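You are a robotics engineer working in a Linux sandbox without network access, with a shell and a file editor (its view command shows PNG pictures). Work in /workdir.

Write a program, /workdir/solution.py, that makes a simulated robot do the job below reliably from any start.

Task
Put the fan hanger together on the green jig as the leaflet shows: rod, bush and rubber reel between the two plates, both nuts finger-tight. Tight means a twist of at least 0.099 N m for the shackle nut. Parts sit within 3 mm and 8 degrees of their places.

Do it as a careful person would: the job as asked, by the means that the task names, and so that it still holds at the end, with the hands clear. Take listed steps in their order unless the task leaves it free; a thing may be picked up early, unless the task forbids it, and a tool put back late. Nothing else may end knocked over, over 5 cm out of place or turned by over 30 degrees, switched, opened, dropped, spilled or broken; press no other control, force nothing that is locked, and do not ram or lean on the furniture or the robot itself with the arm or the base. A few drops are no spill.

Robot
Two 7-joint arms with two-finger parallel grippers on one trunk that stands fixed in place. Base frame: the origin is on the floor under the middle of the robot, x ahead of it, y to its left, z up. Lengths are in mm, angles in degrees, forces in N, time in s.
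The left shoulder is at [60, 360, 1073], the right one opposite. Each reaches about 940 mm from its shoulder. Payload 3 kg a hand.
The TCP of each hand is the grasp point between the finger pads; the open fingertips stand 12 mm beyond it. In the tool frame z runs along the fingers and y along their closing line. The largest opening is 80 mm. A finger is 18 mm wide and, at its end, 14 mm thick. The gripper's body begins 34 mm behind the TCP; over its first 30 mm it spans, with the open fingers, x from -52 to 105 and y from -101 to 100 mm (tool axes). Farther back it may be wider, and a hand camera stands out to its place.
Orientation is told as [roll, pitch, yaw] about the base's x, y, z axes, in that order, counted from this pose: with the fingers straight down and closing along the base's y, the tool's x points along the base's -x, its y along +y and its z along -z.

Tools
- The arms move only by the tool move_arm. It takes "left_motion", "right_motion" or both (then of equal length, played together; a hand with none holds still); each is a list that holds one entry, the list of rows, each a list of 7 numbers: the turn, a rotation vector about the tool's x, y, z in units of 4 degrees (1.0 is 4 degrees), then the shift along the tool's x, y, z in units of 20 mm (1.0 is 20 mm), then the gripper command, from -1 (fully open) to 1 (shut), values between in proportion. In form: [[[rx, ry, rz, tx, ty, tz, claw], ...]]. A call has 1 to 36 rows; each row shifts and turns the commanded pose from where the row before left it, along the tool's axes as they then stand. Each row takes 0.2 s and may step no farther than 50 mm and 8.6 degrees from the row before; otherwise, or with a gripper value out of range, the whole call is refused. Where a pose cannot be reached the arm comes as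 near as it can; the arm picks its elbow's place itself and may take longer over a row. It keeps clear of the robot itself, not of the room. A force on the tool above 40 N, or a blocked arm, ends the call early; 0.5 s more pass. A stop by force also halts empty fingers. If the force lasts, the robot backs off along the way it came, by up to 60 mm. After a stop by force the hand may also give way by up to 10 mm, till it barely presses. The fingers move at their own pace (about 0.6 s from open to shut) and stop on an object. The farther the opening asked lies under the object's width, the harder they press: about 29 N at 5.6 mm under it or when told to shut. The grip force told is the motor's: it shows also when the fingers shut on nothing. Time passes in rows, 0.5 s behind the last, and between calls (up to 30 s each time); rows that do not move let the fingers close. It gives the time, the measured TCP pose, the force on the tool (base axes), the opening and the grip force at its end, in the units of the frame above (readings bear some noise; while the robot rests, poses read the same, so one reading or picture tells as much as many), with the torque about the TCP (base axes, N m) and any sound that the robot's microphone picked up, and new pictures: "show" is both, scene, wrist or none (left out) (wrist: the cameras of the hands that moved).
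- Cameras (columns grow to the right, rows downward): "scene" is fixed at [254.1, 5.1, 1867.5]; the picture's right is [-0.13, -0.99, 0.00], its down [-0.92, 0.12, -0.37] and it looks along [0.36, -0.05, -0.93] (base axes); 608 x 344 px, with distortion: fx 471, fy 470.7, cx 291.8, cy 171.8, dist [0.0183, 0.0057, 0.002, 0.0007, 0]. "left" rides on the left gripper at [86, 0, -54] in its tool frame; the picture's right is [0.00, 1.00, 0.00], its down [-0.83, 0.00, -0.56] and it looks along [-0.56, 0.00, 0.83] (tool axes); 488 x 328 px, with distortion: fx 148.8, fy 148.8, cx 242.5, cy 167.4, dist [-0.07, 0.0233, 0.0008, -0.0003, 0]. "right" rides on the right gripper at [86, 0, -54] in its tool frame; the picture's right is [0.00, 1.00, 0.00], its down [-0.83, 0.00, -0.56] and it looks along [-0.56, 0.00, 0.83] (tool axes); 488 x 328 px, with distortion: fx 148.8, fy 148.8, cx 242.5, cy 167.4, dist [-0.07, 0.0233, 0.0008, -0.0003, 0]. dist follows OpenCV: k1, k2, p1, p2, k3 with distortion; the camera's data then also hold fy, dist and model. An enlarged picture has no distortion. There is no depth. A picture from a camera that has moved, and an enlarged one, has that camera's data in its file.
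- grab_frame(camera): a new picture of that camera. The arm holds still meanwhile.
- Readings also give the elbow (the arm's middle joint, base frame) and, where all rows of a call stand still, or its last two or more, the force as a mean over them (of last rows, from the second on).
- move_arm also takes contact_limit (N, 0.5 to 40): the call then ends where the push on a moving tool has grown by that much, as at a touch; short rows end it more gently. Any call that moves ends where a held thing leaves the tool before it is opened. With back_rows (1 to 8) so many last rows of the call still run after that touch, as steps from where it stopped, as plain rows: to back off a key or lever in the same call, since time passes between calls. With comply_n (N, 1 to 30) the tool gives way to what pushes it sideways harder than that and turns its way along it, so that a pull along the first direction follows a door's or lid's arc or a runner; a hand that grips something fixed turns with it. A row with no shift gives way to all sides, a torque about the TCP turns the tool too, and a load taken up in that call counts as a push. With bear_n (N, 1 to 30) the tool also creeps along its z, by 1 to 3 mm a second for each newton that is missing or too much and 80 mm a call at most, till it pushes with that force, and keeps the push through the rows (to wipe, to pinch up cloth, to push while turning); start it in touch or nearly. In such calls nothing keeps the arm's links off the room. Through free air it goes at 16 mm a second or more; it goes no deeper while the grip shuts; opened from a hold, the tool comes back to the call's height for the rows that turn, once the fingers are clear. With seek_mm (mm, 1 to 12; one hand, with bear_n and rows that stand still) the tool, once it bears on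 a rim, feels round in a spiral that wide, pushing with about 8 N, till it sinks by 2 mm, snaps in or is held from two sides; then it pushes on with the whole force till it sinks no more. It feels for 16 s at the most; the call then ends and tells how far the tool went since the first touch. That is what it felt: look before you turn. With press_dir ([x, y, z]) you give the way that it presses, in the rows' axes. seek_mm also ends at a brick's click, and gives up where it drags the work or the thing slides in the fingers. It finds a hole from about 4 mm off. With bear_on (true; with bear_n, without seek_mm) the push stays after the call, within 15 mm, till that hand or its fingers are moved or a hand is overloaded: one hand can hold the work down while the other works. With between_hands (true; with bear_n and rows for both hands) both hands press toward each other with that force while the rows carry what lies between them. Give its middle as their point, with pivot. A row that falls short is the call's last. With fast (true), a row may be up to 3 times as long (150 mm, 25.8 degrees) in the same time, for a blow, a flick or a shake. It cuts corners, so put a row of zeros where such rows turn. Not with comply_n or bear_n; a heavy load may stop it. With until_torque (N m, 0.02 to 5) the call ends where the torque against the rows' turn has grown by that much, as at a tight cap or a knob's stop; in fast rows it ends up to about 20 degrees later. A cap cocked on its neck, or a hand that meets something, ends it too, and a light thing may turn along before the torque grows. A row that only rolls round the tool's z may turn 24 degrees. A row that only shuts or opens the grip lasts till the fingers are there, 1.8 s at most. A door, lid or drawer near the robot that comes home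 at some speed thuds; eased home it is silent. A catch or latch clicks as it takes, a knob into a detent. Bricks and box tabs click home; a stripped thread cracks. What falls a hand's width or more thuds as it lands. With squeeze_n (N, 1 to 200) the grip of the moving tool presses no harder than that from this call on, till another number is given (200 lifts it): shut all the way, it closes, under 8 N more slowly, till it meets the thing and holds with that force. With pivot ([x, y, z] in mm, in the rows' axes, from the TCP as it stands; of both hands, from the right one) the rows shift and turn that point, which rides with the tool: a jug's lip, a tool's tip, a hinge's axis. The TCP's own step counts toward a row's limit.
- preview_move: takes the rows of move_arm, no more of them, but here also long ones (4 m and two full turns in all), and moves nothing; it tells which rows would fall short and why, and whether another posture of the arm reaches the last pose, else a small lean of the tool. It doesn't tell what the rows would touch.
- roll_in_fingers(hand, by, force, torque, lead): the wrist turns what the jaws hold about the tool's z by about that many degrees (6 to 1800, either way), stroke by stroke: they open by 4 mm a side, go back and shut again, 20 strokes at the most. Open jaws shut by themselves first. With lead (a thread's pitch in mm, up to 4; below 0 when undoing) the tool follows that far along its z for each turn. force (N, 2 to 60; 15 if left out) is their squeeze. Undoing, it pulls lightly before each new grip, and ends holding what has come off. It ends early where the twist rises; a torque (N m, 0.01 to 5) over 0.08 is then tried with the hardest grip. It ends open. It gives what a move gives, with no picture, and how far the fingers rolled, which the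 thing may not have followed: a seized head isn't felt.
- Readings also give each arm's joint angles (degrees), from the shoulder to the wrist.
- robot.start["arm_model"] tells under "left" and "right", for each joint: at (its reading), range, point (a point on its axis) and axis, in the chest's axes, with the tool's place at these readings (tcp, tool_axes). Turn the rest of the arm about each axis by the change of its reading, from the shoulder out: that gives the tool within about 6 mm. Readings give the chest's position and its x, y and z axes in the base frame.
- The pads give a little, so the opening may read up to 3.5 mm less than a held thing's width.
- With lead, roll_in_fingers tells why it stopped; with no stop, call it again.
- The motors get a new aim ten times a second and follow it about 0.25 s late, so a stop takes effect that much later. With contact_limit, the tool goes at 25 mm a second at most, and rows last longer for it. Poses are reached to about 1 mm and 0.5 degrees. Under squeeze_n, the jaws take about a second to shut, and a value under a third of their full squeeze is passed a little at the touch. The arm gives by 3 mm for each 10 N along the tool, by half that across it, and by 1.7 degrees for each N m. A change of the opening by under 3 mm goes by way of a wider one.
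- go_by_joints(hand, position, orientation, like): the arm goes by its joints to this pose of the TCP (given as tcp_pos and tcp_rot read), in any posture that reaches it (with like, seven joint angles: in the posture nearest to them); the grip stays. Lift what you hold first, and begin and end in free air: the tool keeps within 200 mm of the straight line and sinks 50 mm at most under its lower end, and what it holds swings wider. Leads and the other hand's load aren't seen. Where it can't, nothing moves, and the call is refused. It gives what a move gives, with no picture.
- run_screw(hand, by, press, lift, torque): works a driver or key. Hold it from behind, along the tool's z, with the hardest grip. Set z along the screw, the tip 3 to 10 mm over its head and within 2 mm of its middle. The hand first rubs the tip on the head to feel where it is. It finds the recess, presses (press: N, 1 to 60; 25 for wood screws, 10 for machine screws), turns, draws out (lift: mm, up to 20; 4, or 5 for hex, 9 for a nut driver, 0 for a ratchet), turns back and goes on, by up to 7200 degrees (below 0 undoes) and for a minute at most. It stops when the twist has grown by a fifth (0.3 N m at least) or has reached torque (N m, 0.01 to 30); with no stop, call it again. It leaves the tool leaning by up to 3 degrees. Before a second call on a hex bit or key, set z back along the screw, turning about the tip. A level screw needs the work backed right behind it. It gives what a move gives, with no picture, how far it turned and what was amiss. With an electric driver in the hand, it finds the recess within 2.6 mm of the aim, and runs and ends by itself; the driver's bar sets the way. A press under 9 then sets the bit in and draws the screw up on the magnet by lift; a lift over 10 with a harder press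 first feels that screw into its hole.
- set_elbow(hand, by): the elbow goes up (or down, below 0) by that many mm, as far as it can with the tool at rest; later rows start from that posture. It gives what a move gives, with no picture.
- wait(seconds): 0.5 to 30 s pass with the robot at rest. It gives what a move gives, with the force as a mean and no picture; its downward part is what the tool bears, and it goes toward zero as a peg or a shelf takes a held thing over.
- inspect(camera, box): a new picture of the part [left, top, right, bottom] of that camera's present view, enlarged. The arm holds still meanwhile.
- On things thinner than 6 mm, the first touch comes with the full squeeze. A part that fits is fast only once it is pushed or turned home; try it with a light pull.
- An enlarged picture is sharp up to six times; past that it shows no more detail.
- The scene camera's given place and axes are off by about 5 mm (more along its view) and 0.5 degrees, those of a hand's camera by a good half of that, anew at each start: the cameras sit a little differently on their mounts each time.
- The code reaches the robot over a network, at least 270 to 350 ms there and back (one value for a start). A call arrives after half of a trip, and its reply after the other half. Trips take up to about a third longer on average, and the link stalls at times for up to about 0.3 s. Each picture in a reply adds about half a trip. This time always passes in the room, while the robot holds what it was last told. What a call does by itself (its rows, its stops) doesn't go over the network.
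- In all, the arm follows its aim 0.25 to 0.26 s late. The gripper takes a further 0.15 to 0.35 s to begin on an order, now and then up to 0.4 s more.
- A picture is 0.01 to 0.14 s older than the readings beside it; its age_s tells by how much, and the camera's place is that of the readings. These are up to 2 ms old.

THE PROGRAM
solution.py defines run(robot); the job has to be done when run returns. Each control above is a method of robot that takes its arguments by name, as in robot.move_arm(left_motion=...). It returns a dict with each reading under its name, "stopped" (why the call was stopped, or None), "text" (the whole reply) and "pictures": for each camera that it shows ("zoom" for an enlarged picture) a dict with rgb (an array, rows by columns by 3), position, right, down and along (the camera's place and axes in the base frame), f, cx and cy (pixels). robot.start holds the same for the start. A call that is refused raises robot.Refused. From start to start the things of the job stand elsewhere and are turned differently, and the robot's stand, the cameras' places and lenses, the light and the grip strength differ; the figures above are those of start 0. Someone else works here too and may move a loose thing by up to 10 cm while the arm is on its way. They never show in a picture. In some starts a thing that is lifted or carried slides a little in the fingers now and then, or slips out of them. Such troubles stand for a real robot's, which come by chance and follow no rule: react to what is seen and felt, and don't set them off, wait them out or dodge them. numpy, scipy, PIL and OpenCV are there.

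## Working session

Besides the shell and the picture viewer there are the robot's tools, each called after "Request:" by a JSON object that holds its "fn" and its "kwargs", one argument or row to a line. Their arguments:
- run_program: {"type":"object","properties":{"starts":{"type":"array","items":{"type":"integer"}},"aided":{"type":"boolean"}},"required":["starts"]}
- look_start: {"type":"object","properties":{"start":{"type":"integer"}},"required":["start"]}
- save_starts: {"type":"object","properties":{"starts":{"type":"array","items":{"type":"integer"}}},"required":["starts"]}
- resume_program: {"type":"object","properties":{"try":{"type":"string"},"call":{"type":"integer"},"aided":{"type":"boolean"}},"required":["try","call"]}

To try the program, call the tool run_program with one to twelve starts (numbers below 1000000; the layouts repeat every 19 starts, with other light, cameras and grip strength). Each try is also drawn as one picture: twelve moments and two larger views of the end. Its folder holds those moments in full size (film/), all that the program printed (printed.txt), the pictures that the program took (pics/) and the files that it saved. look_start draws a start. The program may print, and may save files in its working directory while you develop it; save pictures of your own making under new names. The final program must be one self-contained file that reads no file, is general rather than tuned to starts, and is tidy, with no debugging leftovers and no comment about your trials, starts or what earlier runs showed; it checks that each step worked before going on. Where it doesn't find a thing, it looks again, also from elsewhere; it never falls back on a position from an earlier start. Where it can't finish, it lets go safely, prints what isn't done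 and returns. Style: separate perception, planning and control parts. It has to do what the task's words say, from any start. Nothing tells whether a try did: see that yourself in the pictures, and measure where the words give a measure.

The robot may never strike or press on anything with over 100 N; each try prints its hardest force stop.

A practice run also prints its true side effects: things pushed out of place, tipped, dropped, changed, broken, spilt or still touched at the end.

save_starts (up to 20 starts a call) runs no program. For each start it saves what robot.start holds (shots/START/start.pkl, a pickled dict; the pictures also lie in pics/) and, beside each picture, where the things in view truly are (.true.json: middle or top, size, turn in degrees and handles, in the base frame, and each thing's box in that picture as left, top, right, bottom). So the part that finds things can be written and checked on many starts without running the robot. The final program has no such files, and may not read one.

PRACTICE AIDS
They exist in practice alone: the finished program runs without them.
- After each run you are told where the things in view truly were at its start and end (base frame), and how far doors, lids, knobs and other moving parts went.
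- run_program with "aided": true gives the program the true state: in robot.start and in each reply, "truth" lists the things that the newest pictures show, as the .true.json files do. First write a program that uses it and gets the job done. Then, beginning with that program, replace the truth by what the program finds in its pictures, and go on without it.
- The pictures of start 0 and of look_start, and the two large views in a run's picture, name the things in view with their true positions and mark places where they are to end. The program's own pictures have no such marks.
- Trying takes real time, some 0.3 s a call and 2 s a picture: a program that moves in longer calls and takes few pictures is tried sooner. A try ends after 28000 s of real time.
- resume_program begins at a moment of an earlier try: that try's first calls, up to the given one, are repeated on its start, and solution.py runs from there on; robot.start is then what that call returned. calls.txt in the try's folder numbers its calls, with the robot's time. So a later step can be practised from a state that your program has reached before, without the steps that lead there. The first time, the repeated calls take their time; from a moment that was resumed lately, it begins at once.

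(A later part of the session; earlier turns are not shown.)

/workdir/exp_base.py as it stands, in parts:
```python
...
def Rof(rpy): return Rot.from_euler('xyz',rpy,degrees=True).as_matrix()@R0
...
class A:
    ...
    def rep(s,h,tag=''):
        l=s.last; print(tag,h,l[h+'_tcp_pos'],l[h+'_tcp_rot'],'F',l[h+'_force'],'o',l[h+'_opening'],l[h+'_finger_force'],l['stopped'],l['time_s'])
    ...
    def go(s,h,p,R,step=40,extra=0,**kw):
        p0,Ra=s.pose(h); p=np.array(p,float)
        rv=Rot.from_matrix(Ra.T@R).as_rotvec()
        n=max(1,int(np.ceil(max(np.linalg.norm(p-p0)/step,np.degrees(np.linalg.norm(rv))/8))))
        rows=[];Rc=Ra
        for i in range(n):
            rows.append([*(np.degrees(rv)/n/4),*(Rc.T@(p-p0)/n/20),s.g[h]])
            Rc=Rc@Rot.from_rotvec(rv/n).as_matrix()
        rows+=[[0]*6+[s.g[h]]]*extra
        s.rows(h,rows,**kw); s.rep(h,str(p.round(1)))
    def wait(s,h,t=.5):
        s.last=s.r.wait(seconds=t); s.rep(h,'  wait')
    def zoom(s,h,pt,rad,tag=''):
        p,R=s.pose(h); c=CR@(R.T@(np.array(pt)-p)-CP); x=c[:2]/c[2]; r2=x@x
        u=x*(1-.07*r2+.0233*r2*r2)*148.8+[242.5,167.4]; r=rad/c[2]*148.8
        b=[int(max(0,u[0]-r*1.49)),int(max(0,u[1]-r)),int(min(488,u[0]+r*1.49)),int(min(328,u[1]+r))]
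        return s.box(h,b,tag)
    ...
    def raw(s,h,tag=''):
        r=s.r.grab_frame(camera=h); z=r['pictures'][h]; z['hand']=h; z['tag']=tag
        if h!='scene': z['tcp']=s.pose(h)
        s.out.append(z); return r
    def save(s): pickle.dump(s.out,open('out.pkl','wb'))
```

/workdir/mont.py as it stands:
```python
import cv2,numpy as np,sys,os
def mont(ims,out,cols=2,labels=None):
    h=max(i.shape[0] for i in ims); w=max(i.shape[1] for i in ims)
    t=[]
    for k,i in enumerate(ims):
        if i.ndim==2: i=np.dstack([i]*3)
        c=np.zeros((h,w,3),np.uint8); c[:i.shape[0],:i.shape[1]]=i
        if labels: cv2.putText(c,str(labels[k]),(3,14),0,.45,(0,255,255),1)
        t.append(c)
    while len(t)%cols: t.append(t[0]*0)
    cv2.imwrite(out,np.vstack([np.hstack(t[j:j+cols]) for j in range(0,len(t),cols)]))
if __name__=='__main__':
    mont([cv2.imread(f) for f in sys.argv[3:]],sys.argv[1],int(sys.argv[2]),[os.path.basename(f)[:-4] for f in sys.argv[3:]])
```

View /workdir/v/a.png

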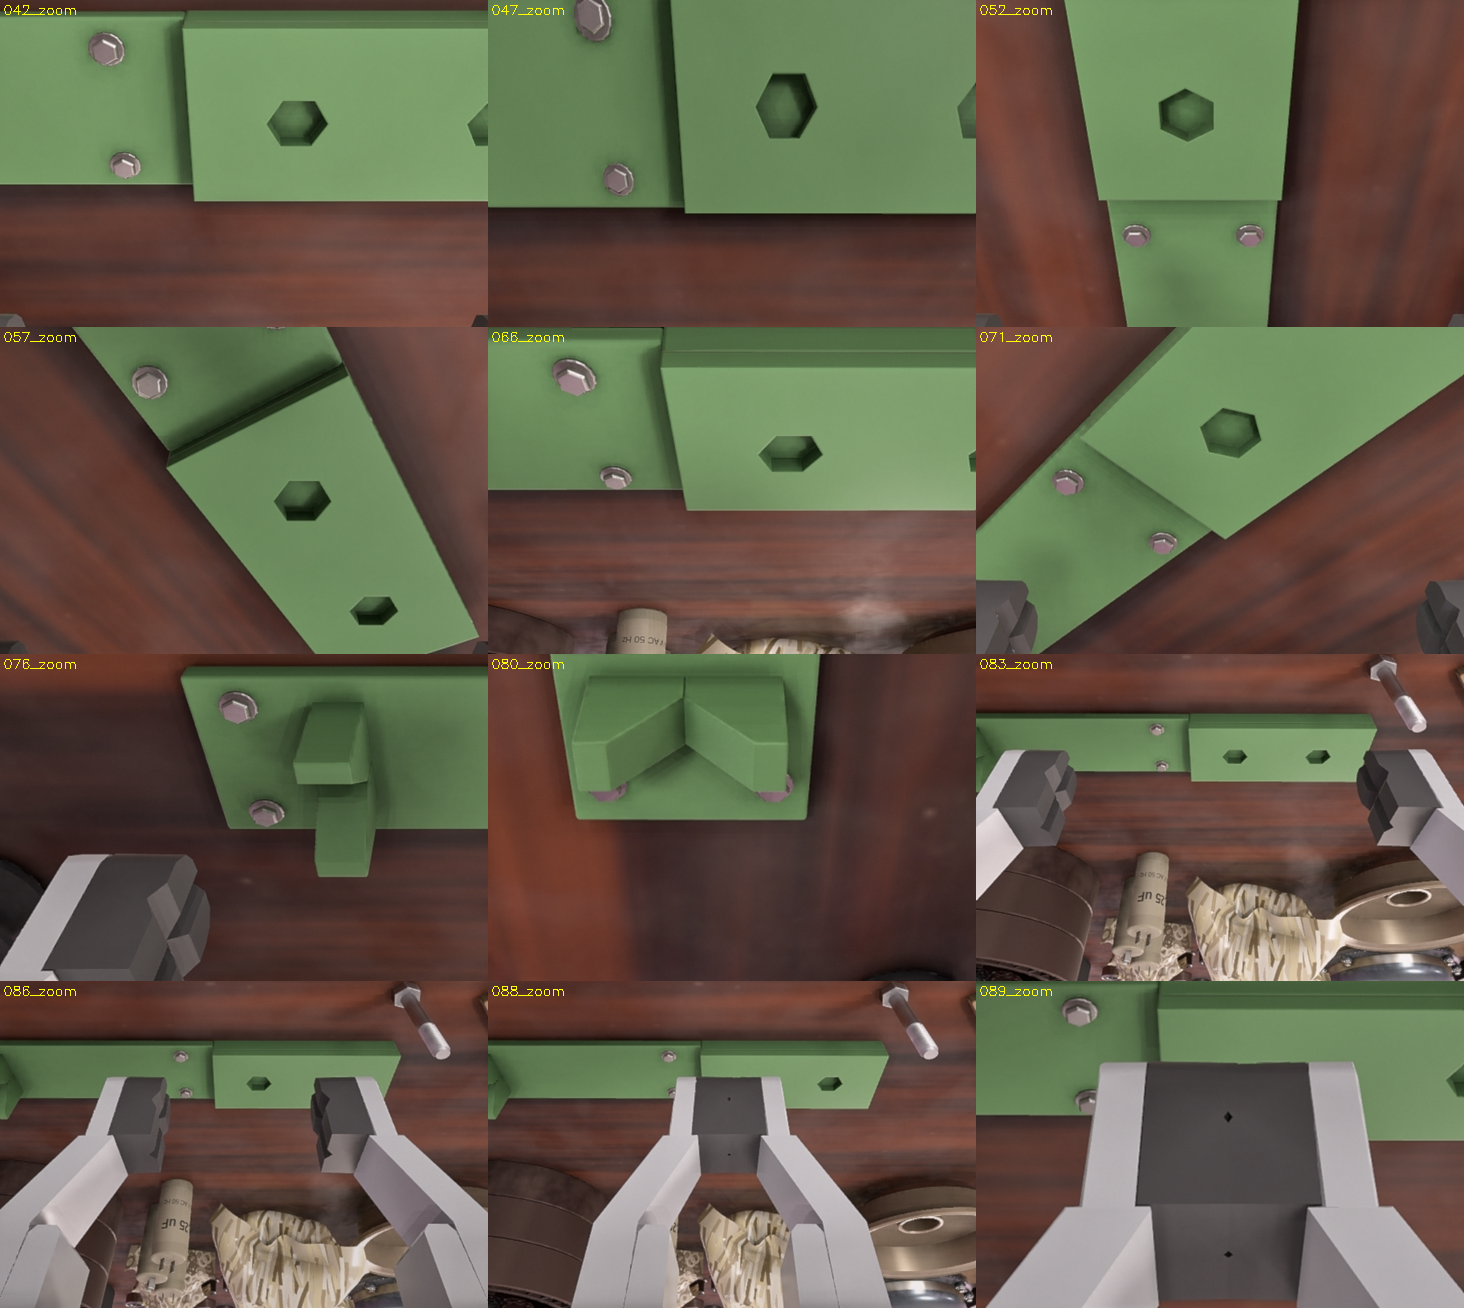

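```bash
cd /workdir; cat > t1.py <<'EOF'
import pickle,numpy as np,cv2
from scipy.spatial.transform import Rotation as Rot
np.set_printoptions(precision=2,suppress=True,linewidth=150)
o=pickle.load(open('runs/003_start0/out.pkl','rb'))
for z in o:
    p,R=z['tcp']; A=np.array([z['right'],z['down'],z['along']])
    print(z['tag'],R.T@(z['position']-p),Rot.from_matrix(A@R).as_euler('xyz',degrees=True),z['f'],z['cx'],z['cy'],z.get('box'))
zs=[z for z in o if z['tag']=='jig']
def tri(obs):
    M=np.zeros((3,3));b=np.zeros(3)
    for z,u in obs:
        d=z['along']+z['right']*(u[0]-z['cx'])/z['f']+z['down']*(u[1]-z['cy'])/z['f']; d/=np.linalg.norm(d)
        Q=np.eye(3)-np.outer(d,d);M+=Q;b+=Q@z['position']
    return np.linalg.solve(M,b)
print(tri([(zs[0],(297,122)),(zs[1],(298,106)),(zs[2],(210,114)),(zs[3],(302,174))]))
print(tri([(zs[0],(194,200)),(zs[1],(197,213)),(zs[2],(305,200)),(zs[3],(167,139))]))
print(tri([(zs[0],(184,28)),(zs[2],(123,200)),(zs[3],(346,48))]))
s=[z for z in o if z['tag']=='saddle']
print(tri([(s[0],(182,21)),(s[1],(89,165))]),tri([(s[0],(316,222)),(s[1],(297,137))]),tri([(s[0],(366,222)),(s[1],(299,88))]))
EOF
python3 t1.py
```

```text
jig [ 86.4   0.3 -54.2] [  0.03  34.22 -89.9 ] 524.5 243.9 148.9 [175, 126, 310, 217]
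 [ 86.4   0.3 -54.2] [  0.03  34.22 -89.9 ] 148.8 242.5 167.4 None
jig [ 86.1   0.3 -54.3] [  0.02  34.2  -89.92] 368.6 244.9 363.0 [149, 29, 335, 153]
 [ 86.1   0.3 -54.2] [  0.02  34.2  -89.92] 148.8 242.5 167.4 None
jig [ 86.49   0.1  -54.25] [  0.05  34.27 -89.9 ] 523.0 245.7 148.9 [174, 126, 310, 217]
 [ 86.49   0.1  -54.35] [  0.06  34.27 -89.9 ] 148.8 242.5 167.4 None
jig [ 85.85   0.18 -54.3 ] [ -0.02  34.23 -89.94] 523.0 245.7 148.9 [174, 126, 310, 217]
 [ 85.85   0.18 -54.3 ] [ -0.02  34.23 -89.94] 148.8 242.5 167.4 None
jig [ 86.2    0.31 -54.3 ] [  0.08  34.26 -89.86] 758.9 243.9 313.8 [196, 107, 289, 170]
 [ 86.2    0.31 -54.3 ] [  0.08  34.26 -89.86] 148.8 242.5 167.4 None
jig [ 85.76   0.44 -54.25] [  0.04  34.2  -89.94] 432.7 248.3 230.4 [160, 91, 322, 200]
 [ 85.76   0.44 -54.25] [  0.04  34.2  -89.94] 148.8 242.5 167.4 None
jig [ 86.2    0.25 -54.6 ] [  0.03  34.28 -89.95] 465.2 247.1 106.8 [166, 134, 317, 236]
 [ 86.2    0.25 -54.5 ] [  0.04  34.27 -89.94] 148.8 242.5 167.4 None
saddle [ 86.21   0.41 -54.5 ] [ -0.01  34.25 -89.86] 688.7 484.5 -16.6 [142, 171, 243, 239]
saddle [ 86.69   0.2  -54.05] [ -0.01  34.25 -89.92] 775.7 246.3 -6.7 [196, 169, 288, 230]
fingers [ 86.29   0.41 -54.45] [  0.01  34.22 -89.97] 344.6 237.5 -12.6 [145, 180, 345, 300]
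fingers [ 86.19   0.26 -54.45] [  0.07  34.22 -89.86] 344.6 237.5 -12.6 [145, 180, 345, 300]
fingers [ 86.19   0.26 -54.45] [  0.07  34.22 -89.86] 344.6 237.5 -12.6 [145, 180, 345, 300]
fingers [ 86.19   0.26 -54.45] [  0.07  34.22 -89.86] 852.4 243.9 -187.2 [202, 200, 283, 255]
[737.88 149.61 811.32]
[765.6  119.82 811.13]
[711.95 119.8  810.71]
[713.39 -51.46 804.38] [760.49 -21.7  825.3 ] [760.35  -9.12 825.38]
```

```bash
mkdir -p /workdir/src; cd /workdir; cat > src/a_geometry.py <<'EOF'
"""Puts the fan hanger together on the green jig, in the order of the leaflet.

The file has four parts: geometry, perception, planning and control.
Lengths are in mm, angles in degrees and forces in N, all in the robot's base frame.
"""
import itertools
from dataclasses import dataclass, field, replace

import cv2
import numpy as np
from scipy import ndimage
from scipy.spatial.transform import Rotation

# ======================================================================================
# Geometry: poses and the shapes of the parts
# ======================================================================================

X, Y, Z = np.eye(3)


def unit(v):
    return v / np.maximum(np.linalg.norm(v, axis=-1, keepdims=True), 1e-12)


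def turn(axis, degrees):
    return Rotation.from_rotvec(np.asarray(axis, float) * degrees, degrees=True).as_matrix()


def turn_vector(matrix):
    return Rotation.from_matrix(matrix).as_rotvec(degrees=True)


def wrap(angle, period=360.0):
    return (angle + period / 2) % period - period / 2


def heading(v):
    return float(np.degrees(np.arctan2(v[1], v[0])))


def angle_between(a, b):
    return float(np.degrees(np.arccos(np.clip(unit(a) @ unit(b), -1, 1))))


def flat_distance(a, b):
    return float(np.hypot(a[0] - b[0], a[1] - b[1]))


class Pose:
    """A rigid frame: origin p, axes in the columns of R."""

    def __init__(self, p=(0, 0, 0), R=np.eye(3)):
        self.p, self.R = np.array(p, float), np.array(R, float)

    def __matmul__(self, other):
        return Pose(self.p + self.R @ other.p, self.R @ other.R)

    def __call__(self, points):
        return np.asarray(points, float) @ self.R.T + self.p

    def inverse(self):
        return Pose(-self.R.T @ self.p, self.R.T)

    def shifted(self, by):
        return Pose(self.p + by, self.R)

    def nudged(self, step):
        """Shifted by step[:3] and turned by step[3:], both in its own axes."""
        return self @ Pose(step[:3], turn(step[3:], 1))


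def ring(radius, z, count=32):
    a = np.arange(count) * 2 * np.pi / count
    return np.c_[radius * np.cos(a), radius * np.sin(a), np.full(count, float(z))]


def hexagon(across_flats, z):
    return ring(across_flats / np.sqrt(3), z, 6)


def rectangle(x0, x1, y0, y1, z):
    return np.array([[x0, y0, z], [x1, y0, z], [x1, y1, z], [x0, y1, z]], float)


class Solid:
    """A convex body between two outlines; a rounded one has no creases on its side."""

    def __init__(self, bottom, top, rounded=False, capped=(True, True)):
        self.corners = np.vstack([bottom, top])
        middle = self.corners.mean(0)
        after = np.roll(np.arange(len(bottom)), -1)
        cap = unit(np.cross(bottom - bottom.mean(0), bottom[after] - bottom.mean(0)).sum(0))
        anchors = np.vstack([bottom, bottom[0], top[0]])
        normals = np.vstack([unit(np.cross(bottom[after] - bottom, top - bottom)), cap, cap])
        normals *= np.sign(((anchors - middle) * normals).sum(1))[:, None]
        self.normals, self.offsets = normals, (normals * anchors).sum(1)
        self.edges = []
        for i, j in enumerate(after):
            self.edges.append((bottom[j], top[j], normals[i], normals[j], rounded))
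            for outline, normal, shown in zip((bottom, top), normals[-2:], capped):
                if shown:
                    self.edges.append((outline[i], outline[j], normals[i], normal, False))

    def hides(self, eye, points, margin):
        """For each point, whether the line of sight runs through the body grown by margin."""
        room = self.offsets + margin - self.normals @ eye
        rate = (points - eye) @ self.normals.T + 1e-12
        crossing = room / rate
        enter = np.where(rate < 0, crossing, 0).max(1)
        leave = np.where(rate > 0, crossing, 1).min(1)
        return np.maximum(enter, 0) < np.minimum(leave, 1)


def box(x0, x1, y0, y1, z0, z1, **options):
    return Solid(rectangle(x0, x1, y0, y1, z0), rectangle(x0, x1, y0, y1, z1), **options)


def cylinder(radius, z0, z1, **options):
    return Solid(ring(radius, z0), ring(radius, z1), rounded=True, **options)


class Shape:
    """Convex bodies and the rims of holes in them, with points spread along all edges."""

    def __init__(self, solids, rims=(), spacing=1.0):
        self.solids = solids
        edges = [edge for solid in solids for edge in solid.edges]
        for outline, normal in rims:
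            edges += [(a, b, normal, normal, False)
                      for a, b in zip(outline, np.roll(outline, -1, 0))]
        rows = []
        for a, b, face, other_face, rounded in edges:
            length = np.linalg.norm(b - a)
            count = max(1, round(length / spacing))
            rows += [(a + (b - a) * (k + 0.5) / count, (b - a) / length, face, other_face,
                      rounded, length / count) for k in range(count)]
        (self.points, self.tangents, self.faces, self.other_faces,
         self.rounded, self.lengths) = map(np.array, zip(*rows))
        self.corners = np.vstack([solid.corners for solid in solids])

    def hides(self, pose, eye, points, margin=0.0):
        to_local = pose.inverse()
        eye, points = to_local(eye), to_local(points)
        return np.any([solid.hides(eye, points, margin) for solid in self.solids], axis=0)

    def seen_from(self, eye):
        """Indices of the edge points that show from an eye given in the shape's frame."""
        sight = eye - self.points
        first = (sight * self.faces).sum(1) > 0
        second = (sight * self.other_faces).sum(1) > 0
        index = np.flatnonzero(np.where(self.rounded, first != second, first | second))
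        return index[~self.hides(Pose(), eye, self.points[index], -0.1)]
EOF
cat > t2.py <<'EOF'
exec(open('src/a_geometry.py').read())
import pickle
from scipy.optimize import least_squares
from mont import mont
np.set_printoptions(precision=2,suppress=True,linewidth=150)
def cam(z):
    A=np.array([z['right'],z['down'],z['along']]).T
    return Pose(z['position'],Rotation.from_matrix(A).as_matrix())
def proj(z,C,P,fs=1):
    q=C.inverse()(P); return q[:,:2]/q[:,2:]*z['f']*fs+[z['cx'],z['cy']]
def find(z,uv,n,w):
    if 'im' not in z: z['im']=cv2.GaussianBlur(z['rgb'].astype(np.float32),(0,0),.7)
    s=np.arange(-w-1,w+1.01,.5); t=np.c_[-n[:,1],n[:,0]]
    prof=0
    for k in(-1.5,0,1.5):
        q=(uv[:,None]+s[None,:,None]*n[:,None]+k*t[:,None]).astype(np.float32)
        prof=prof+cv2.remap(z['im'],q[...,0],q[...,1],cv2.INTER_LINEAR,borderMode=cv2.BORDER_REPLICATE)/3
    g=np.linalg.norm(prof[:,2:]-prof[:,:-2],axis=2); s=s[1:-1]
    pk=(g[:,1:-1]>=g[:,:-2])&(g[:,1:-1]>g[:,2:])
    sc=pk*np.sqrt(g[:,1:-1])*np.exp(-.5*(s[1:-1]/(.6*w))**2); k=sc.argmax(1)+1; r=np.arange(len(uv))
    a,b,c=g[r,k-1],g[r,k],g[r,k+1]
    off=s[k]+.25*(a-c)/np.minimum(a-2*b+c,-1e-6)
    h,wd=z['rgb'].shape[:2]
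    ok=(sc.max(1)>0)&(b>5)&(uv[:,0]>3)&(uv[:,1]>3)&(uv[:,0]<wd-3)&(uv[:,1]<h-3)
    return off,ok
def fitall(zs,build,x0,cal,names,free_cal=False,ws=(14,10,6,4,3,2.5,2.5),perview=0,out='v/a.png',cols=3,usetcp=False):
    """build(x)->(shape,pose); the edge count must stay constant: use raw edges"""
    nx=len(x0); x=np.r_[x0,cal,np.zeros(3*len(zs))]
    M0=Pose(*zs[0]['tcp']).inverse()@cam(zs[0])
    def cams(x): return [((Pose(*z['tcp'])@M0) if usetcp else cam(z)).nudged(x[nx:nx+6]).shifted(x[nx+7+3*i:nx+10+3*i]) for i,z in enumerate(zs)]
    fr=list(range(nx))+(list(range(nx,nx+(7 if free_cal==2 else 6))) if free_cal else [])+(list(range(nx+7,len(x))) if perview else [])
    for it,w in enumerate(ws):
        solids,rims,pose=build(x[:nx]); sh=Shape(solids,rims,.8)
        def ends(solids,rims):
            e=[(a,b) for s in solids for a,b,*_ in s.edges]
            for o,_ in rims: e+=list(zip(o,np.roll(o,-1,0)))
            return np.array(e)
        E=ends(solids,rims); cnt=[max(1,round(np.linalg.norm(b-a)/.8)) for a,b in E]
        ei=np.repeat(np.arange(len(E)),cnt); fr_=np.concatenate([(np.arange(c)+.5)/c for c in cnt])[:,None]
        obs=[]
        for z,C in zip(zs,cams(x)):
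            i=sh.seen_from(pose.inverse()(C.p)); i=i[C.inverse()(pose(sh.points[i]))[:,2]>20]
            uv=proj(z,C,pose(sh.points[i]),1+x[nx+6]/100); t=unit(proj(z,C,pose(sh.points[i]+.1*sh.tangents[i]),1+x[nx+6]/100)-uv); n=np.c_[-t[:,1],t[:,0]]
            off,ok=find(z,uv,n,w); obs.append((i[ok],n[ok],(uv+off[:,None]*n)[ok],uv))
        def res(y,split=False):
            xx=x.copy(); xx[fr]=y; s,r,pose=build(xx[:nx]); E=ends(s,r); P=pose(E[ei,0]*(1-fr_)+E[ei,1]*fr_)
            rr=[((proj(z,C,P[i],1+xx[nx+6]/100)-q)*n).sum(1) for z,C,(i,n,q,_) in zip(zs,cams(xx),obs)]
            if split: return rr
            return np.concatenate(rr+[(xx[:nx]-x0)*(.5 if it<2 else .05),xx[nx+7:]*(perview or 1)])
        x[fr]=least_squares(res,x[fr],loss='cauchy',f_scale=max(.5,w/6),max_nfev=8,diff_step=None).x
    print({k:round(float(v),2) for k,v in zip(names.split(),x)},'cal',x[nx:nx+7],'medres',np.array([np.median(abs(r)) for r in res(x[fr],True)]))
    if perview: print(x[nx+7:].reshape(-1,3).T)
    ims=[]
    for z,o in zip(zs,obs):
        im=z['rgb'][...,::-1].copy()
        for u in o[3].round().astype(int):
            if 0<=u[0]<im.shape[1] and 0<=u[1]<im.shape[0]: im[u[1],u[0]]=(255,255,0)
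        ims.append(im)
    mont(ims,out,cols)
    return x[:nx],x[nx:nx+7]
def jig(x):
    px,py,yaw,zt,a,b,w,af,sp,zb=x
    return [box(a,b,-w,w,zb,zt,capped=(False,True)),box(a,200,-w,w,800,zb)],[(hexagon(af,zt),Z),(hexagon(af,zt)-[sp,0,0],Z)],Pose([px,py,0],turn(Z,yaw))
if __name__=='__main__':
    o=pickle.load(open('runs/003_start0/out.pkl','rb'))
    zs=[z for z in o if z['tag']=='jig']
    N='px py yaw zt a b w af sp zb'
    x,c=fitall(zs,jig,[738,149.6,-90,811,-82,30,27,13.8,52,805],np.zeros(7),N,1,ws=(25,20,14,10,6,4,3,2.5))
    fitall(zs,jig,x,c,N,2,ws=(4,3,2.5))
    fitall(zs,jig,x,c,N,1,ws=(4,3,2.5),perview=1,usetcp=True)
    fitall(zs,jig,x,c,N,1,ws=(4,3,2.5),perview=1)
EOF
time python3 t2.py
```

```text
{'px': 740.16, 'py': 148.33, 'yaw': -90.14, 'zt': 812.61, 'a': -81.73, 'b': 27.92, 'w': 25.97, 'af': 13.72, 'sp': 51.88, 'zb': 804.91} cal [-0.8  -0.16  8.21 -0.49  0.03  0.2   0.  ] medres [1.2  0.21 0.1  0.24 0.1  0.33 0.26]
{'px': 740.15, 'py': 148.33, 'yaw': -90.13, 'zt': 812.65, 'a': -82.07, 'b': 27.94, 'w': 25.98, 'af': 13.73, 'sp': 51.97, 'zb': 805.04} cal [-0.84 -0.31  8.8  -0.56  0.04  0.19 -0.52] medres [1.22 0.26 0.08 0.21 0.11 0.29 0.24]
{'px': 740.13, 'py': 148.2, 'yaw': -90.51, 'zt': 811.56, 'a': -81.96, 'b': 27.9, 'w': 25.96, 'af': 13.72, 'sp': 51.92, 'zb': 803.87} cal [-0.5  -0.72  9.05 -0.58 -0.17  0.53  0.  ] medres [0.14 0.17 0.07 0.17 0.13 0.11 0.13]
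[[-0.05 -0.11 -0.04  0.07 -0.15  0.1   0.2 ]
 [ 0.16 -0.42 -0.07  0.18  0.13 -0.18  0.04]
 [ 0.07  0.2  -0.09 -0.06  0.05 -0.36  0.11]]
{'px': 740.17, 'py': 148.44, 'yaw': -90.37, 'zt': 811.47, 'a': -82.03, 'b': 27.92, 'w': 25.97, 'af': 13.73, 'sp': 51.94, 'zb': 803.79} cal [-0.54 -1.05  9.03 -0.57 -0.07  0.42  0.  ] medres [0.15 0.17 0.06 0.16 0.14 0.09 0.12]
[[ 0.31  0.02 -0.06 -0.03 -0.12 -0.22  0.15]
 [ 0.19 -0.21 -0.05  0.15 -0.03 -0.24  0.16]
 [ 0.17  0.22 -0.05 -0.01  0.05 -0.4  -0.29]]
real	0m7.921s
user	0m11.682s
sys	0m0.442s
```

```bash
cd /workdir; cat exp_base.py > solution.py; cat >> solution.py <<'EOF'
def run(robot):
    a=A(robot); h='left'; t0=time.time()
    a.box('scene',[150,0,400,150],'hand')
    a.go('right',[450,-250,1050],Rof([0,0,0]))
    a.go(h,[560,420,900],Rof([0,0,35])); a.wait(h); a.raw('scene','hand'); a.box('scene',[100,80,480,330],'hand')
    a.go(h,[560,420,900],Rof([0,0,-55])); a.wait(h); a.raw('scene','hand');  a.box('scene',[100,80,480,330],'hand')
    def views(h,pts,z,yaws,fwd=(10,10,70)):
        c=np.mean([p for p,_,_ in pts],0)
        for yaw,f in zip(yaws,fwd):
            R=Rof([0,0,yaw]); a.go(h,np.array([c[0],c[1],z])-R[:,0]*f,R); a.wait(h)
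            for p,r,tag in pts: a.zoom(h,p,r,tag)
    views(h,[([785,100,811],45,'jig')],890,(0,-150,-80,70),(10,10,40,10))
    views(h,[([705,295,815],75,'board'),([662,295,817],42,'plate')],880,(0,-120,90))
    views(h,[([621,178,822],24,'bolt')],875,(0,-120,90))
    views(h,[([707,171,805],14,'nut')],865,(0,-120,90))
    views(h,[([643,52,826],25,'rodA')],875,(28,-62,-150))
    a.go(h,[560,300,900],Rof([0,0,0]))
    for k in range(24):
        a.rows(h,[[0,0,0,0,0,(-1)**k*.25,-1]]); a.rep(h,'plain')
    for k in range(16):
        a.rows(h,[[0,0,0,0,0,(-1)**k*.05,-1]]*5,contact_limit=3); a.rep(h,'cl')
    for g in (-1,-.5,0,.5,1):
        a.g[h]=g; a.rows(h,[[0]*6+[g]]); a.rep(h); a.box(h,[int(202+(1-g)*33),200,int(283+(1-g)*33),255],'fingers'); a.out[-1]['opening']=a.last[h+'_opening']
    a.go(h,[500,350,1050],Rof([0,0,0]))
    h='right'
    views(h,[([785,100,811],45,'jig')],890,(0,150,-80,70),(-20,0,0,-30))
    views(h,[([737,-124,826],25,'rodB')],875,(28,-62,118))
    views(h,[([660,-180,812],26,'reel')],860,(0,120,-90))
    views(h,[([667,-233,812],15,'bush')],860,(0,120,-90))
    a.save(); print('real',time.time()-t0); print(' '*3000)
EOF
```

```text
(no output)
```

Request:
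{"fn": "run_program", "kwargs": {
  "starts": [11],
  "aided": true
}}

```text
start 11: the program crashed; ended at 56 s after 37 calls; force stops 0; side effects: none; picture: runs/005_start11/film.png
truly, at the start (base frame, mm): white down rod middle [690.0, -36.0, 826.0], turned -62.0 degrees; shackle bolt middle [828.0, 310.0, 822.0], turned 169.0 degrees; shackle plate middle [707.0, 295.0, 817.0], turned -90.0 degrees; shackle bolt middle [621.0, 178.0, 822.0], turned -37.0 degrees; shackle plate middle [662.0, 295.0, 817.0], turned -90.0 degrees; brass reel bush middle [667.0, -233.0, 810.0], turned -112.0 degrees; rubber hanger reel middle [660.0, -180.0, 810.0], turned -95.0 degrees; shackle nut middle [707.0, 171.0, 804.0], turned 61.0 degrees; shackle nut middle [763.0, 210.0, 804.0], turned 102.0 degrees; wooden parts board middle [705.0, 295.0, 808.0], turned -90.0 degrees; wooden rod rest middle [690.0, -36.0, 812.0], turned -62.0 degrees
truly, at the end (base frame, mm): white down rod middle [690.0, -36.0, 826.0], turned -62.0 degrees; shackle bolt middle [828.0, 310.0, 822.0], turned 169.0 degrees; shackle plate middle [707.0, 295.0, 817.0], turned -90.0 degrees; shackle bolt middle [621.0, 178.0, 822.0], turned -37.0 degrees; shackle plate middle [662.0, 295.0, 817.0], turned -90.0 degrees; brass reel bush middle [667.0, -233.0, 810.0], turned -112.0 degrees; rubber hanger reel middle [660.0, -180.0, 810.0], turned -95.0 degrees; shackle nut middle [707.0, 171.0, 804.0], turned 61.0 degrees; shackle nut middle [763.0, 210.0, 804.0], turned 102.0 degrees; wooden parts board middle [705.0, 295.0, 808.0], turned -90.0 degrees; wound stator middle [998.0, 458.0, 879.0], turned 100.0 degrees; beige motor cover middle [1003.0, 275.0, 817.0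], turned 90.0 degrees; grey motor cover middle [998.0, 458.0, 818.0], turned 90.0 degrees; wooden rod rest middle [690.0, -36.0, 812.0], turned -62.0 degrees; spent capacitor middle [955.0, 30.0, 827.0], turned -130.0 degrees; wound stator middle [994.0, 649.0, 879.0], turned 100.0 degrees
.9
  wait left [794.4, 98.3, 892.3] [-0.3, -0.1, -0.1] F [0.7, -0.5, 0.9] o 80.2 0.1 None 16.2
[776.3  95.  890. ] left [775.7, 96.0, 889.9] [-0.2, 0.0, -150.4] F [-0.4, 0.5, 0.4] o 80.2 0.0 None 21.4
  wait left [775.6, 96.2, 889.7] [-0.2, -0.1, -150.1] F [-0.3, -0.6, 0.6] o 80.2 0.2 None 22.7
[791.9  60.6 890. ] left [791.9, 60.1, 889.1] [0.2, 0.0, -79.7] F [-1.2, -0.1, 0.4] o 80.2 0.0 None 25.9
  wait left [792.1, 60.1, 889.6] [0.3, 0.0, -80.0] F [0.2, -0.1, -0.2] o 80.2 0.1 None 27.3
[788.4 109.4 890. ] left [789.1, 109.7, 889.3] [0.0, 0.1, 70.2] F [0.2, -0.3, -0.7] o 80.2 0.0 None 32.5
  wait left [788.9, 109.8, 889.8] [0.0, 0.1, 69.9] F [0.7, -0.2, 0.1] o 80.2 0.0 None 33.8
[693.5 295.  880. ] left [693.6, 294.7, 879.6] [-0.2, -0.3, -0.1] F [0.6, 0.5, 0.0] o 80.2 0.0 None 37.0
  wait left [693.8, 294.7, 879.8] [-0.2, -0.2, 0.2] F [-0.3, -0.3, -0.1] o 80.2 0.1 None 38.4
[678.5 286.3 880. ] left [677.9, 286.7, 879.9] [-0.2, 0.1, -120.3] F [1.1, -0.2, 0.2] o 80.2 0.0 None 43.5
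  wait left [677.9, 286.8, 880.0] [-0.2, 0.1, -120.2] F [-0.6, 0.5, 0.3] o 80.2 0.0 None 44.9
[683.5 365.  880. ] left [682.8, 355.0, 880.2] [0.1, 0.0, 109.6] F [0.0, 0.9, 0.9] o 80.2 0.0 None 50.6
  wait left [682.7, 354.5, 880.0] [0.1, 0.0, 109.6] F [-0.7, 0.0, 0.7] o 80.2 0.0 None 52.0
[631. 178. 875.] left [682.7, 354.5, 880.0] [0.1, 0.0, 109.6] F [-0.7, 1.6, 0.5] o 80.2 0.0 None 54.0
  wait left [682.7, 354.5, 880.0] [0.1, 0.0, 109.6] F [-0.4, -0.6, 0.7] o 80.2 0.1 None 55.4
Traceback (most recent call last):
  File "solution.py", line 52, in run
    views(h,[([621,178,822],24,'bolt')],875,(0,-120,90))
    ~~~~~^^^^^^^^^^^^^^^^^^^^^^^^^^^^^^^^^^^^^^^^^^^^^^^
  File "solution.py", line 49, in views
    for p,r,tag in pts: a.zoom(h,p,r,tag)
                        ~~~~~~^^^^^^^^^^^
  File "solution.py", line 29, in zoom
    return s.box(h,b,tag)
           ~~~~~^^^^^^^^^
  File "solution.py", line 31, in box
    z=s.r.inspect(camera=h,box=b)['pictures']['zoom']; z['box']=b; z['hand']=h; z['tag']=tag
      ~~~~~~~~~~~^^^^^^^^^^^^^^^^
Refused: 658 is not a number from 0 to 488
```

```bash
cd /workdir; python3 - <<'EOF'
for fn in ('exp_base.py','solution.py'):
    s=open(fn).read()
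    s=s.replace("""        n=max(1,int(np.ceil(max(np.linalg.norm(p-p0)/step""","""        mid=-55 if h=='left' else 55
        yw=lambda M:(np.degrees(np.arctan2(-M[0,1],M[1,1]))-mid+180)%360-180
        if abs(yw(R)-yw(Ra))>180: rv=rv*(1-2*np.pi/np.linalg.norm(rv))
        n=max(1,int(np.ceil(max(np.linalg.norm(p-p0)/step""")
    open(fn,'w').write(s)
EOF
```

```text
(no output)
```

Request:
{"fn": "run_program", "kwargs": {
  "starts": [11],
  "aided": true
}}

```text
start 11: the program ran to its end; ended at 249 s after 152 calls; force stops 0; side effects: none; picture: runs/006_start11/film.png
truly, at the start (base frame, mm): white down rod middle [690.0, -36.0, 826.0], turned -62.0 degrees; shackle bolt middle [828.0, 310.0, 822.0], turned 169.0 degrees; shackle plate middle [707.0, 295.0, 817.0], turned -90.0 degrees; shackle bolt middle [621.0, 178.0, 822.0], turned -37.0 degrees; shackle plate middle [662.0, 295.0, 817.0], turned -90.0 degrees; brass reel bush middle [667.0, -233.0, 810.0], turned -112.0 degrees; rubber hanger reel middle [660.0, -180.0, 810.0], turned -95.0 degrees; shackle nut middle [707.0, 171.0, 804.0], turned 61.0 degrees; shackle nut middle [763.0, 210.0, 804.0], turned 102.0 degrees; wooden parts board middle [705.0, 295.0, 808.0], turned -90.0 degrees; wooden rod rest middle [690.0, -36.0, 812.0], turned -62.0 degrees
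truly, at the end (base frame, mm): white down rod middle [690.0, -36.0, 826.0], turned -62.0 degrees; shackle bolt middle [828.0, 310.0, 822.0], turned 169.0 degrees; shackle plate middle [707.0, 295.0, 817.0], turned -90.0 degrees; shackle bolt middle [621.0, 178.0, 822.0], turned -37.0 degrees; shackle plate middle [662.0, 295.0, 817.0], turned -90.0 degrees; brass reel bush middle [667.0, -233.0, 810.0], turned -112.0 degrees; rubber hanger reel middle [725.0, -202.0, 810.0], turned -97.0 degrees; shackle nut middle [707.0, 171.0, 804.0], turned 61.0 degrees; shackle nut middle [763.0, 210.0, 804.0], turned 102.0 degrees; hanger leaflet middle [846.0, -463.0, 933.0], turned -102.0 degrees; wooden rod rest middle [690.0, -36.0, 812.0], turned -62.0 degrees; wooden parts board middle [705.0, 295.0, 808.0], turned -90.0 degrees; scorched rotor ring middle [995.0, -115.0, 865.0], turned 110.0 degrees; scorched rotor ring middle [995.0, -115.0, 839.0], turned 100.0 degrees; burnt stator middle [995.0, -115.0, 919.0], turned 90.0 degrees; scorched rotor ring middle [995.0, -115.0, 813.0], turned 90.0 degrees
```

```bash
cd /workdir; grep -E "^(plain|cl|real)" runs/006_start11/printed.txt | sed 's/F \[.*//; s/left//' | paste - - ; cat > t3.py <<'EOF'
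import pickle,sys
from mont import mont
o=pickle.load(open('runs/006_start11/out.pkl','rb'))
s=[z for z in o if z['tag']=='hand'][1:]; mont([z['rgb'][...,::-1] for z in s],'v/a.png',2)
s=[(i,z) for i,z in enumerate(o) if z['tag'] in 'board plate bolt nut rodA']; mont([z['rgb'][...,::-1] for i,z in s],'v/b.png',3,[i for i,z in s])
s=[(i,z) for i,z in enumerate(o) if z['tag'] in 'fingers rodB bush reel'][2:]; mont([z['rgb'][...,::-1] for i,z in s],'v/c.png',3,[i for i,z in s])
EOF
python3 t3.py
```

```text
plain  [560.4, 301.1, 894.5] [0.2, 0.1, -0.2] 	plain  [560.3, 301.1, 900.1] [0.1, 0.1, -0.2] 
plain  [560.1, 300.9, 894.8] [0.2, 0.1, -0.2] 	plain  [560.2, 301.2, 899.4] [0.1, 0.1, -0.2] 
plain  [560.4, 301.4, 894.6] [0.2, 0.1, -0.2] 	plain  [560.8, 300.5, 899.8] [0.1, 0.1, -0.2] 
plain  [560.4, 301.2, 894.3] [0.2, 0.1, -0.2] 	plain  [560.7, 300.7, 899.6] [0.2, 0.1, -0.2] 
plain  [560.7, 301.0, 894.9] [0.2, 0.1, -0.2] 	plain  [561.5, 301.2, 899.9] [0.1, 0.1, -0.2] 
plain  [561.2, 301.0, 895.2] [0.2, 0.1, -0.2] 	plain  [561.3, 301.1, 900.0] [0.1, 0.1, -0.2] 
plain  [561.1, 300.9, 894.4] [0.2, 0.1, -0.2] 	plain  [560.7, 301.3, 899.6] [0.1, 0.1, -0.2] 
plain  [560.7, 301.0, 894.3] [0.2, 0.1, -0.2] 	plain  [560.7, 301.1, 899.6] [0.1, 0.1, -0.2] 
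plain  [560.8, 301.0, 894.0] [0.2, 0.1, -0.2] 	plain  [560.7, 301.1, 899.5] [0.1, 0.1, -0.2] 
plain  [560.7, 301.2, 894.1] [0.2, 0.1, -0.2] 	plain  [560.4, 301.0, 899.6] [0.1, 0.1, -0.2] 
plain  [560.4, 301.1, 894.6] [0.2, 0.1, -0.2] 	plain  [560.4, 301.2, 899.9] [0.1, 0.1, -0.2] 
plain  [560.5, 301.1, 894.1] [0.2, 0.1, -0.2] 	plain  [560.6, 300.8, 899.3] [0.1, 0.1, -0.2] 
cl  [560.7, 300.9, 894.3] [0.2, 0.1, -0.2] 	cl  [560.9, 300.8, 899.8] [0.1, 0.1, -0.2] 
cl  [560.6, 300.8, 894.6] [0.2, 0.1, -0.2] 	cl  [560.7, 300.8, 899.6] [0.1, 0.1, -0.2] 
cl  [560.8, 300.7, 894.7] [0.2, 0.1, -0.2] 	cl  [560.5, 300.9, 899.5] [0.1, 0.1, -0.2] 
cl  [560.4, 300.9, 895.2] [0.2, 0.1, -0.2] 	cl  [560.3, 300.8, 900.2] [0.1, 0.1, -0.2] 
cl  [560.4, 300.8, 894.8] [0.2, 0.1, -0.2] 	cl  [560.8, 301.0, 899.5] [0.1, 0.1, -0.2] 
cl  [561.0, 301.0, 894.3] [0.2, 0.1, -0.2] 	cl  [560.9, 300.9, 899.9] [0.1, 0.1, -0.2] 
cl  [560.4, 301.0, 895.1] [0.2, 0.1, -0.2] 	cl  [560.7, 301.2, 900.1] [0.1, 0.1, -0.2] 
cl  [560.4, 301.1, 894.8] [0.2, 0.1, -0.2] 	cl  [560.3, 301.2, 900.2] [0.2, 0.1, -0.2] 
real 242.72544169425964	
```

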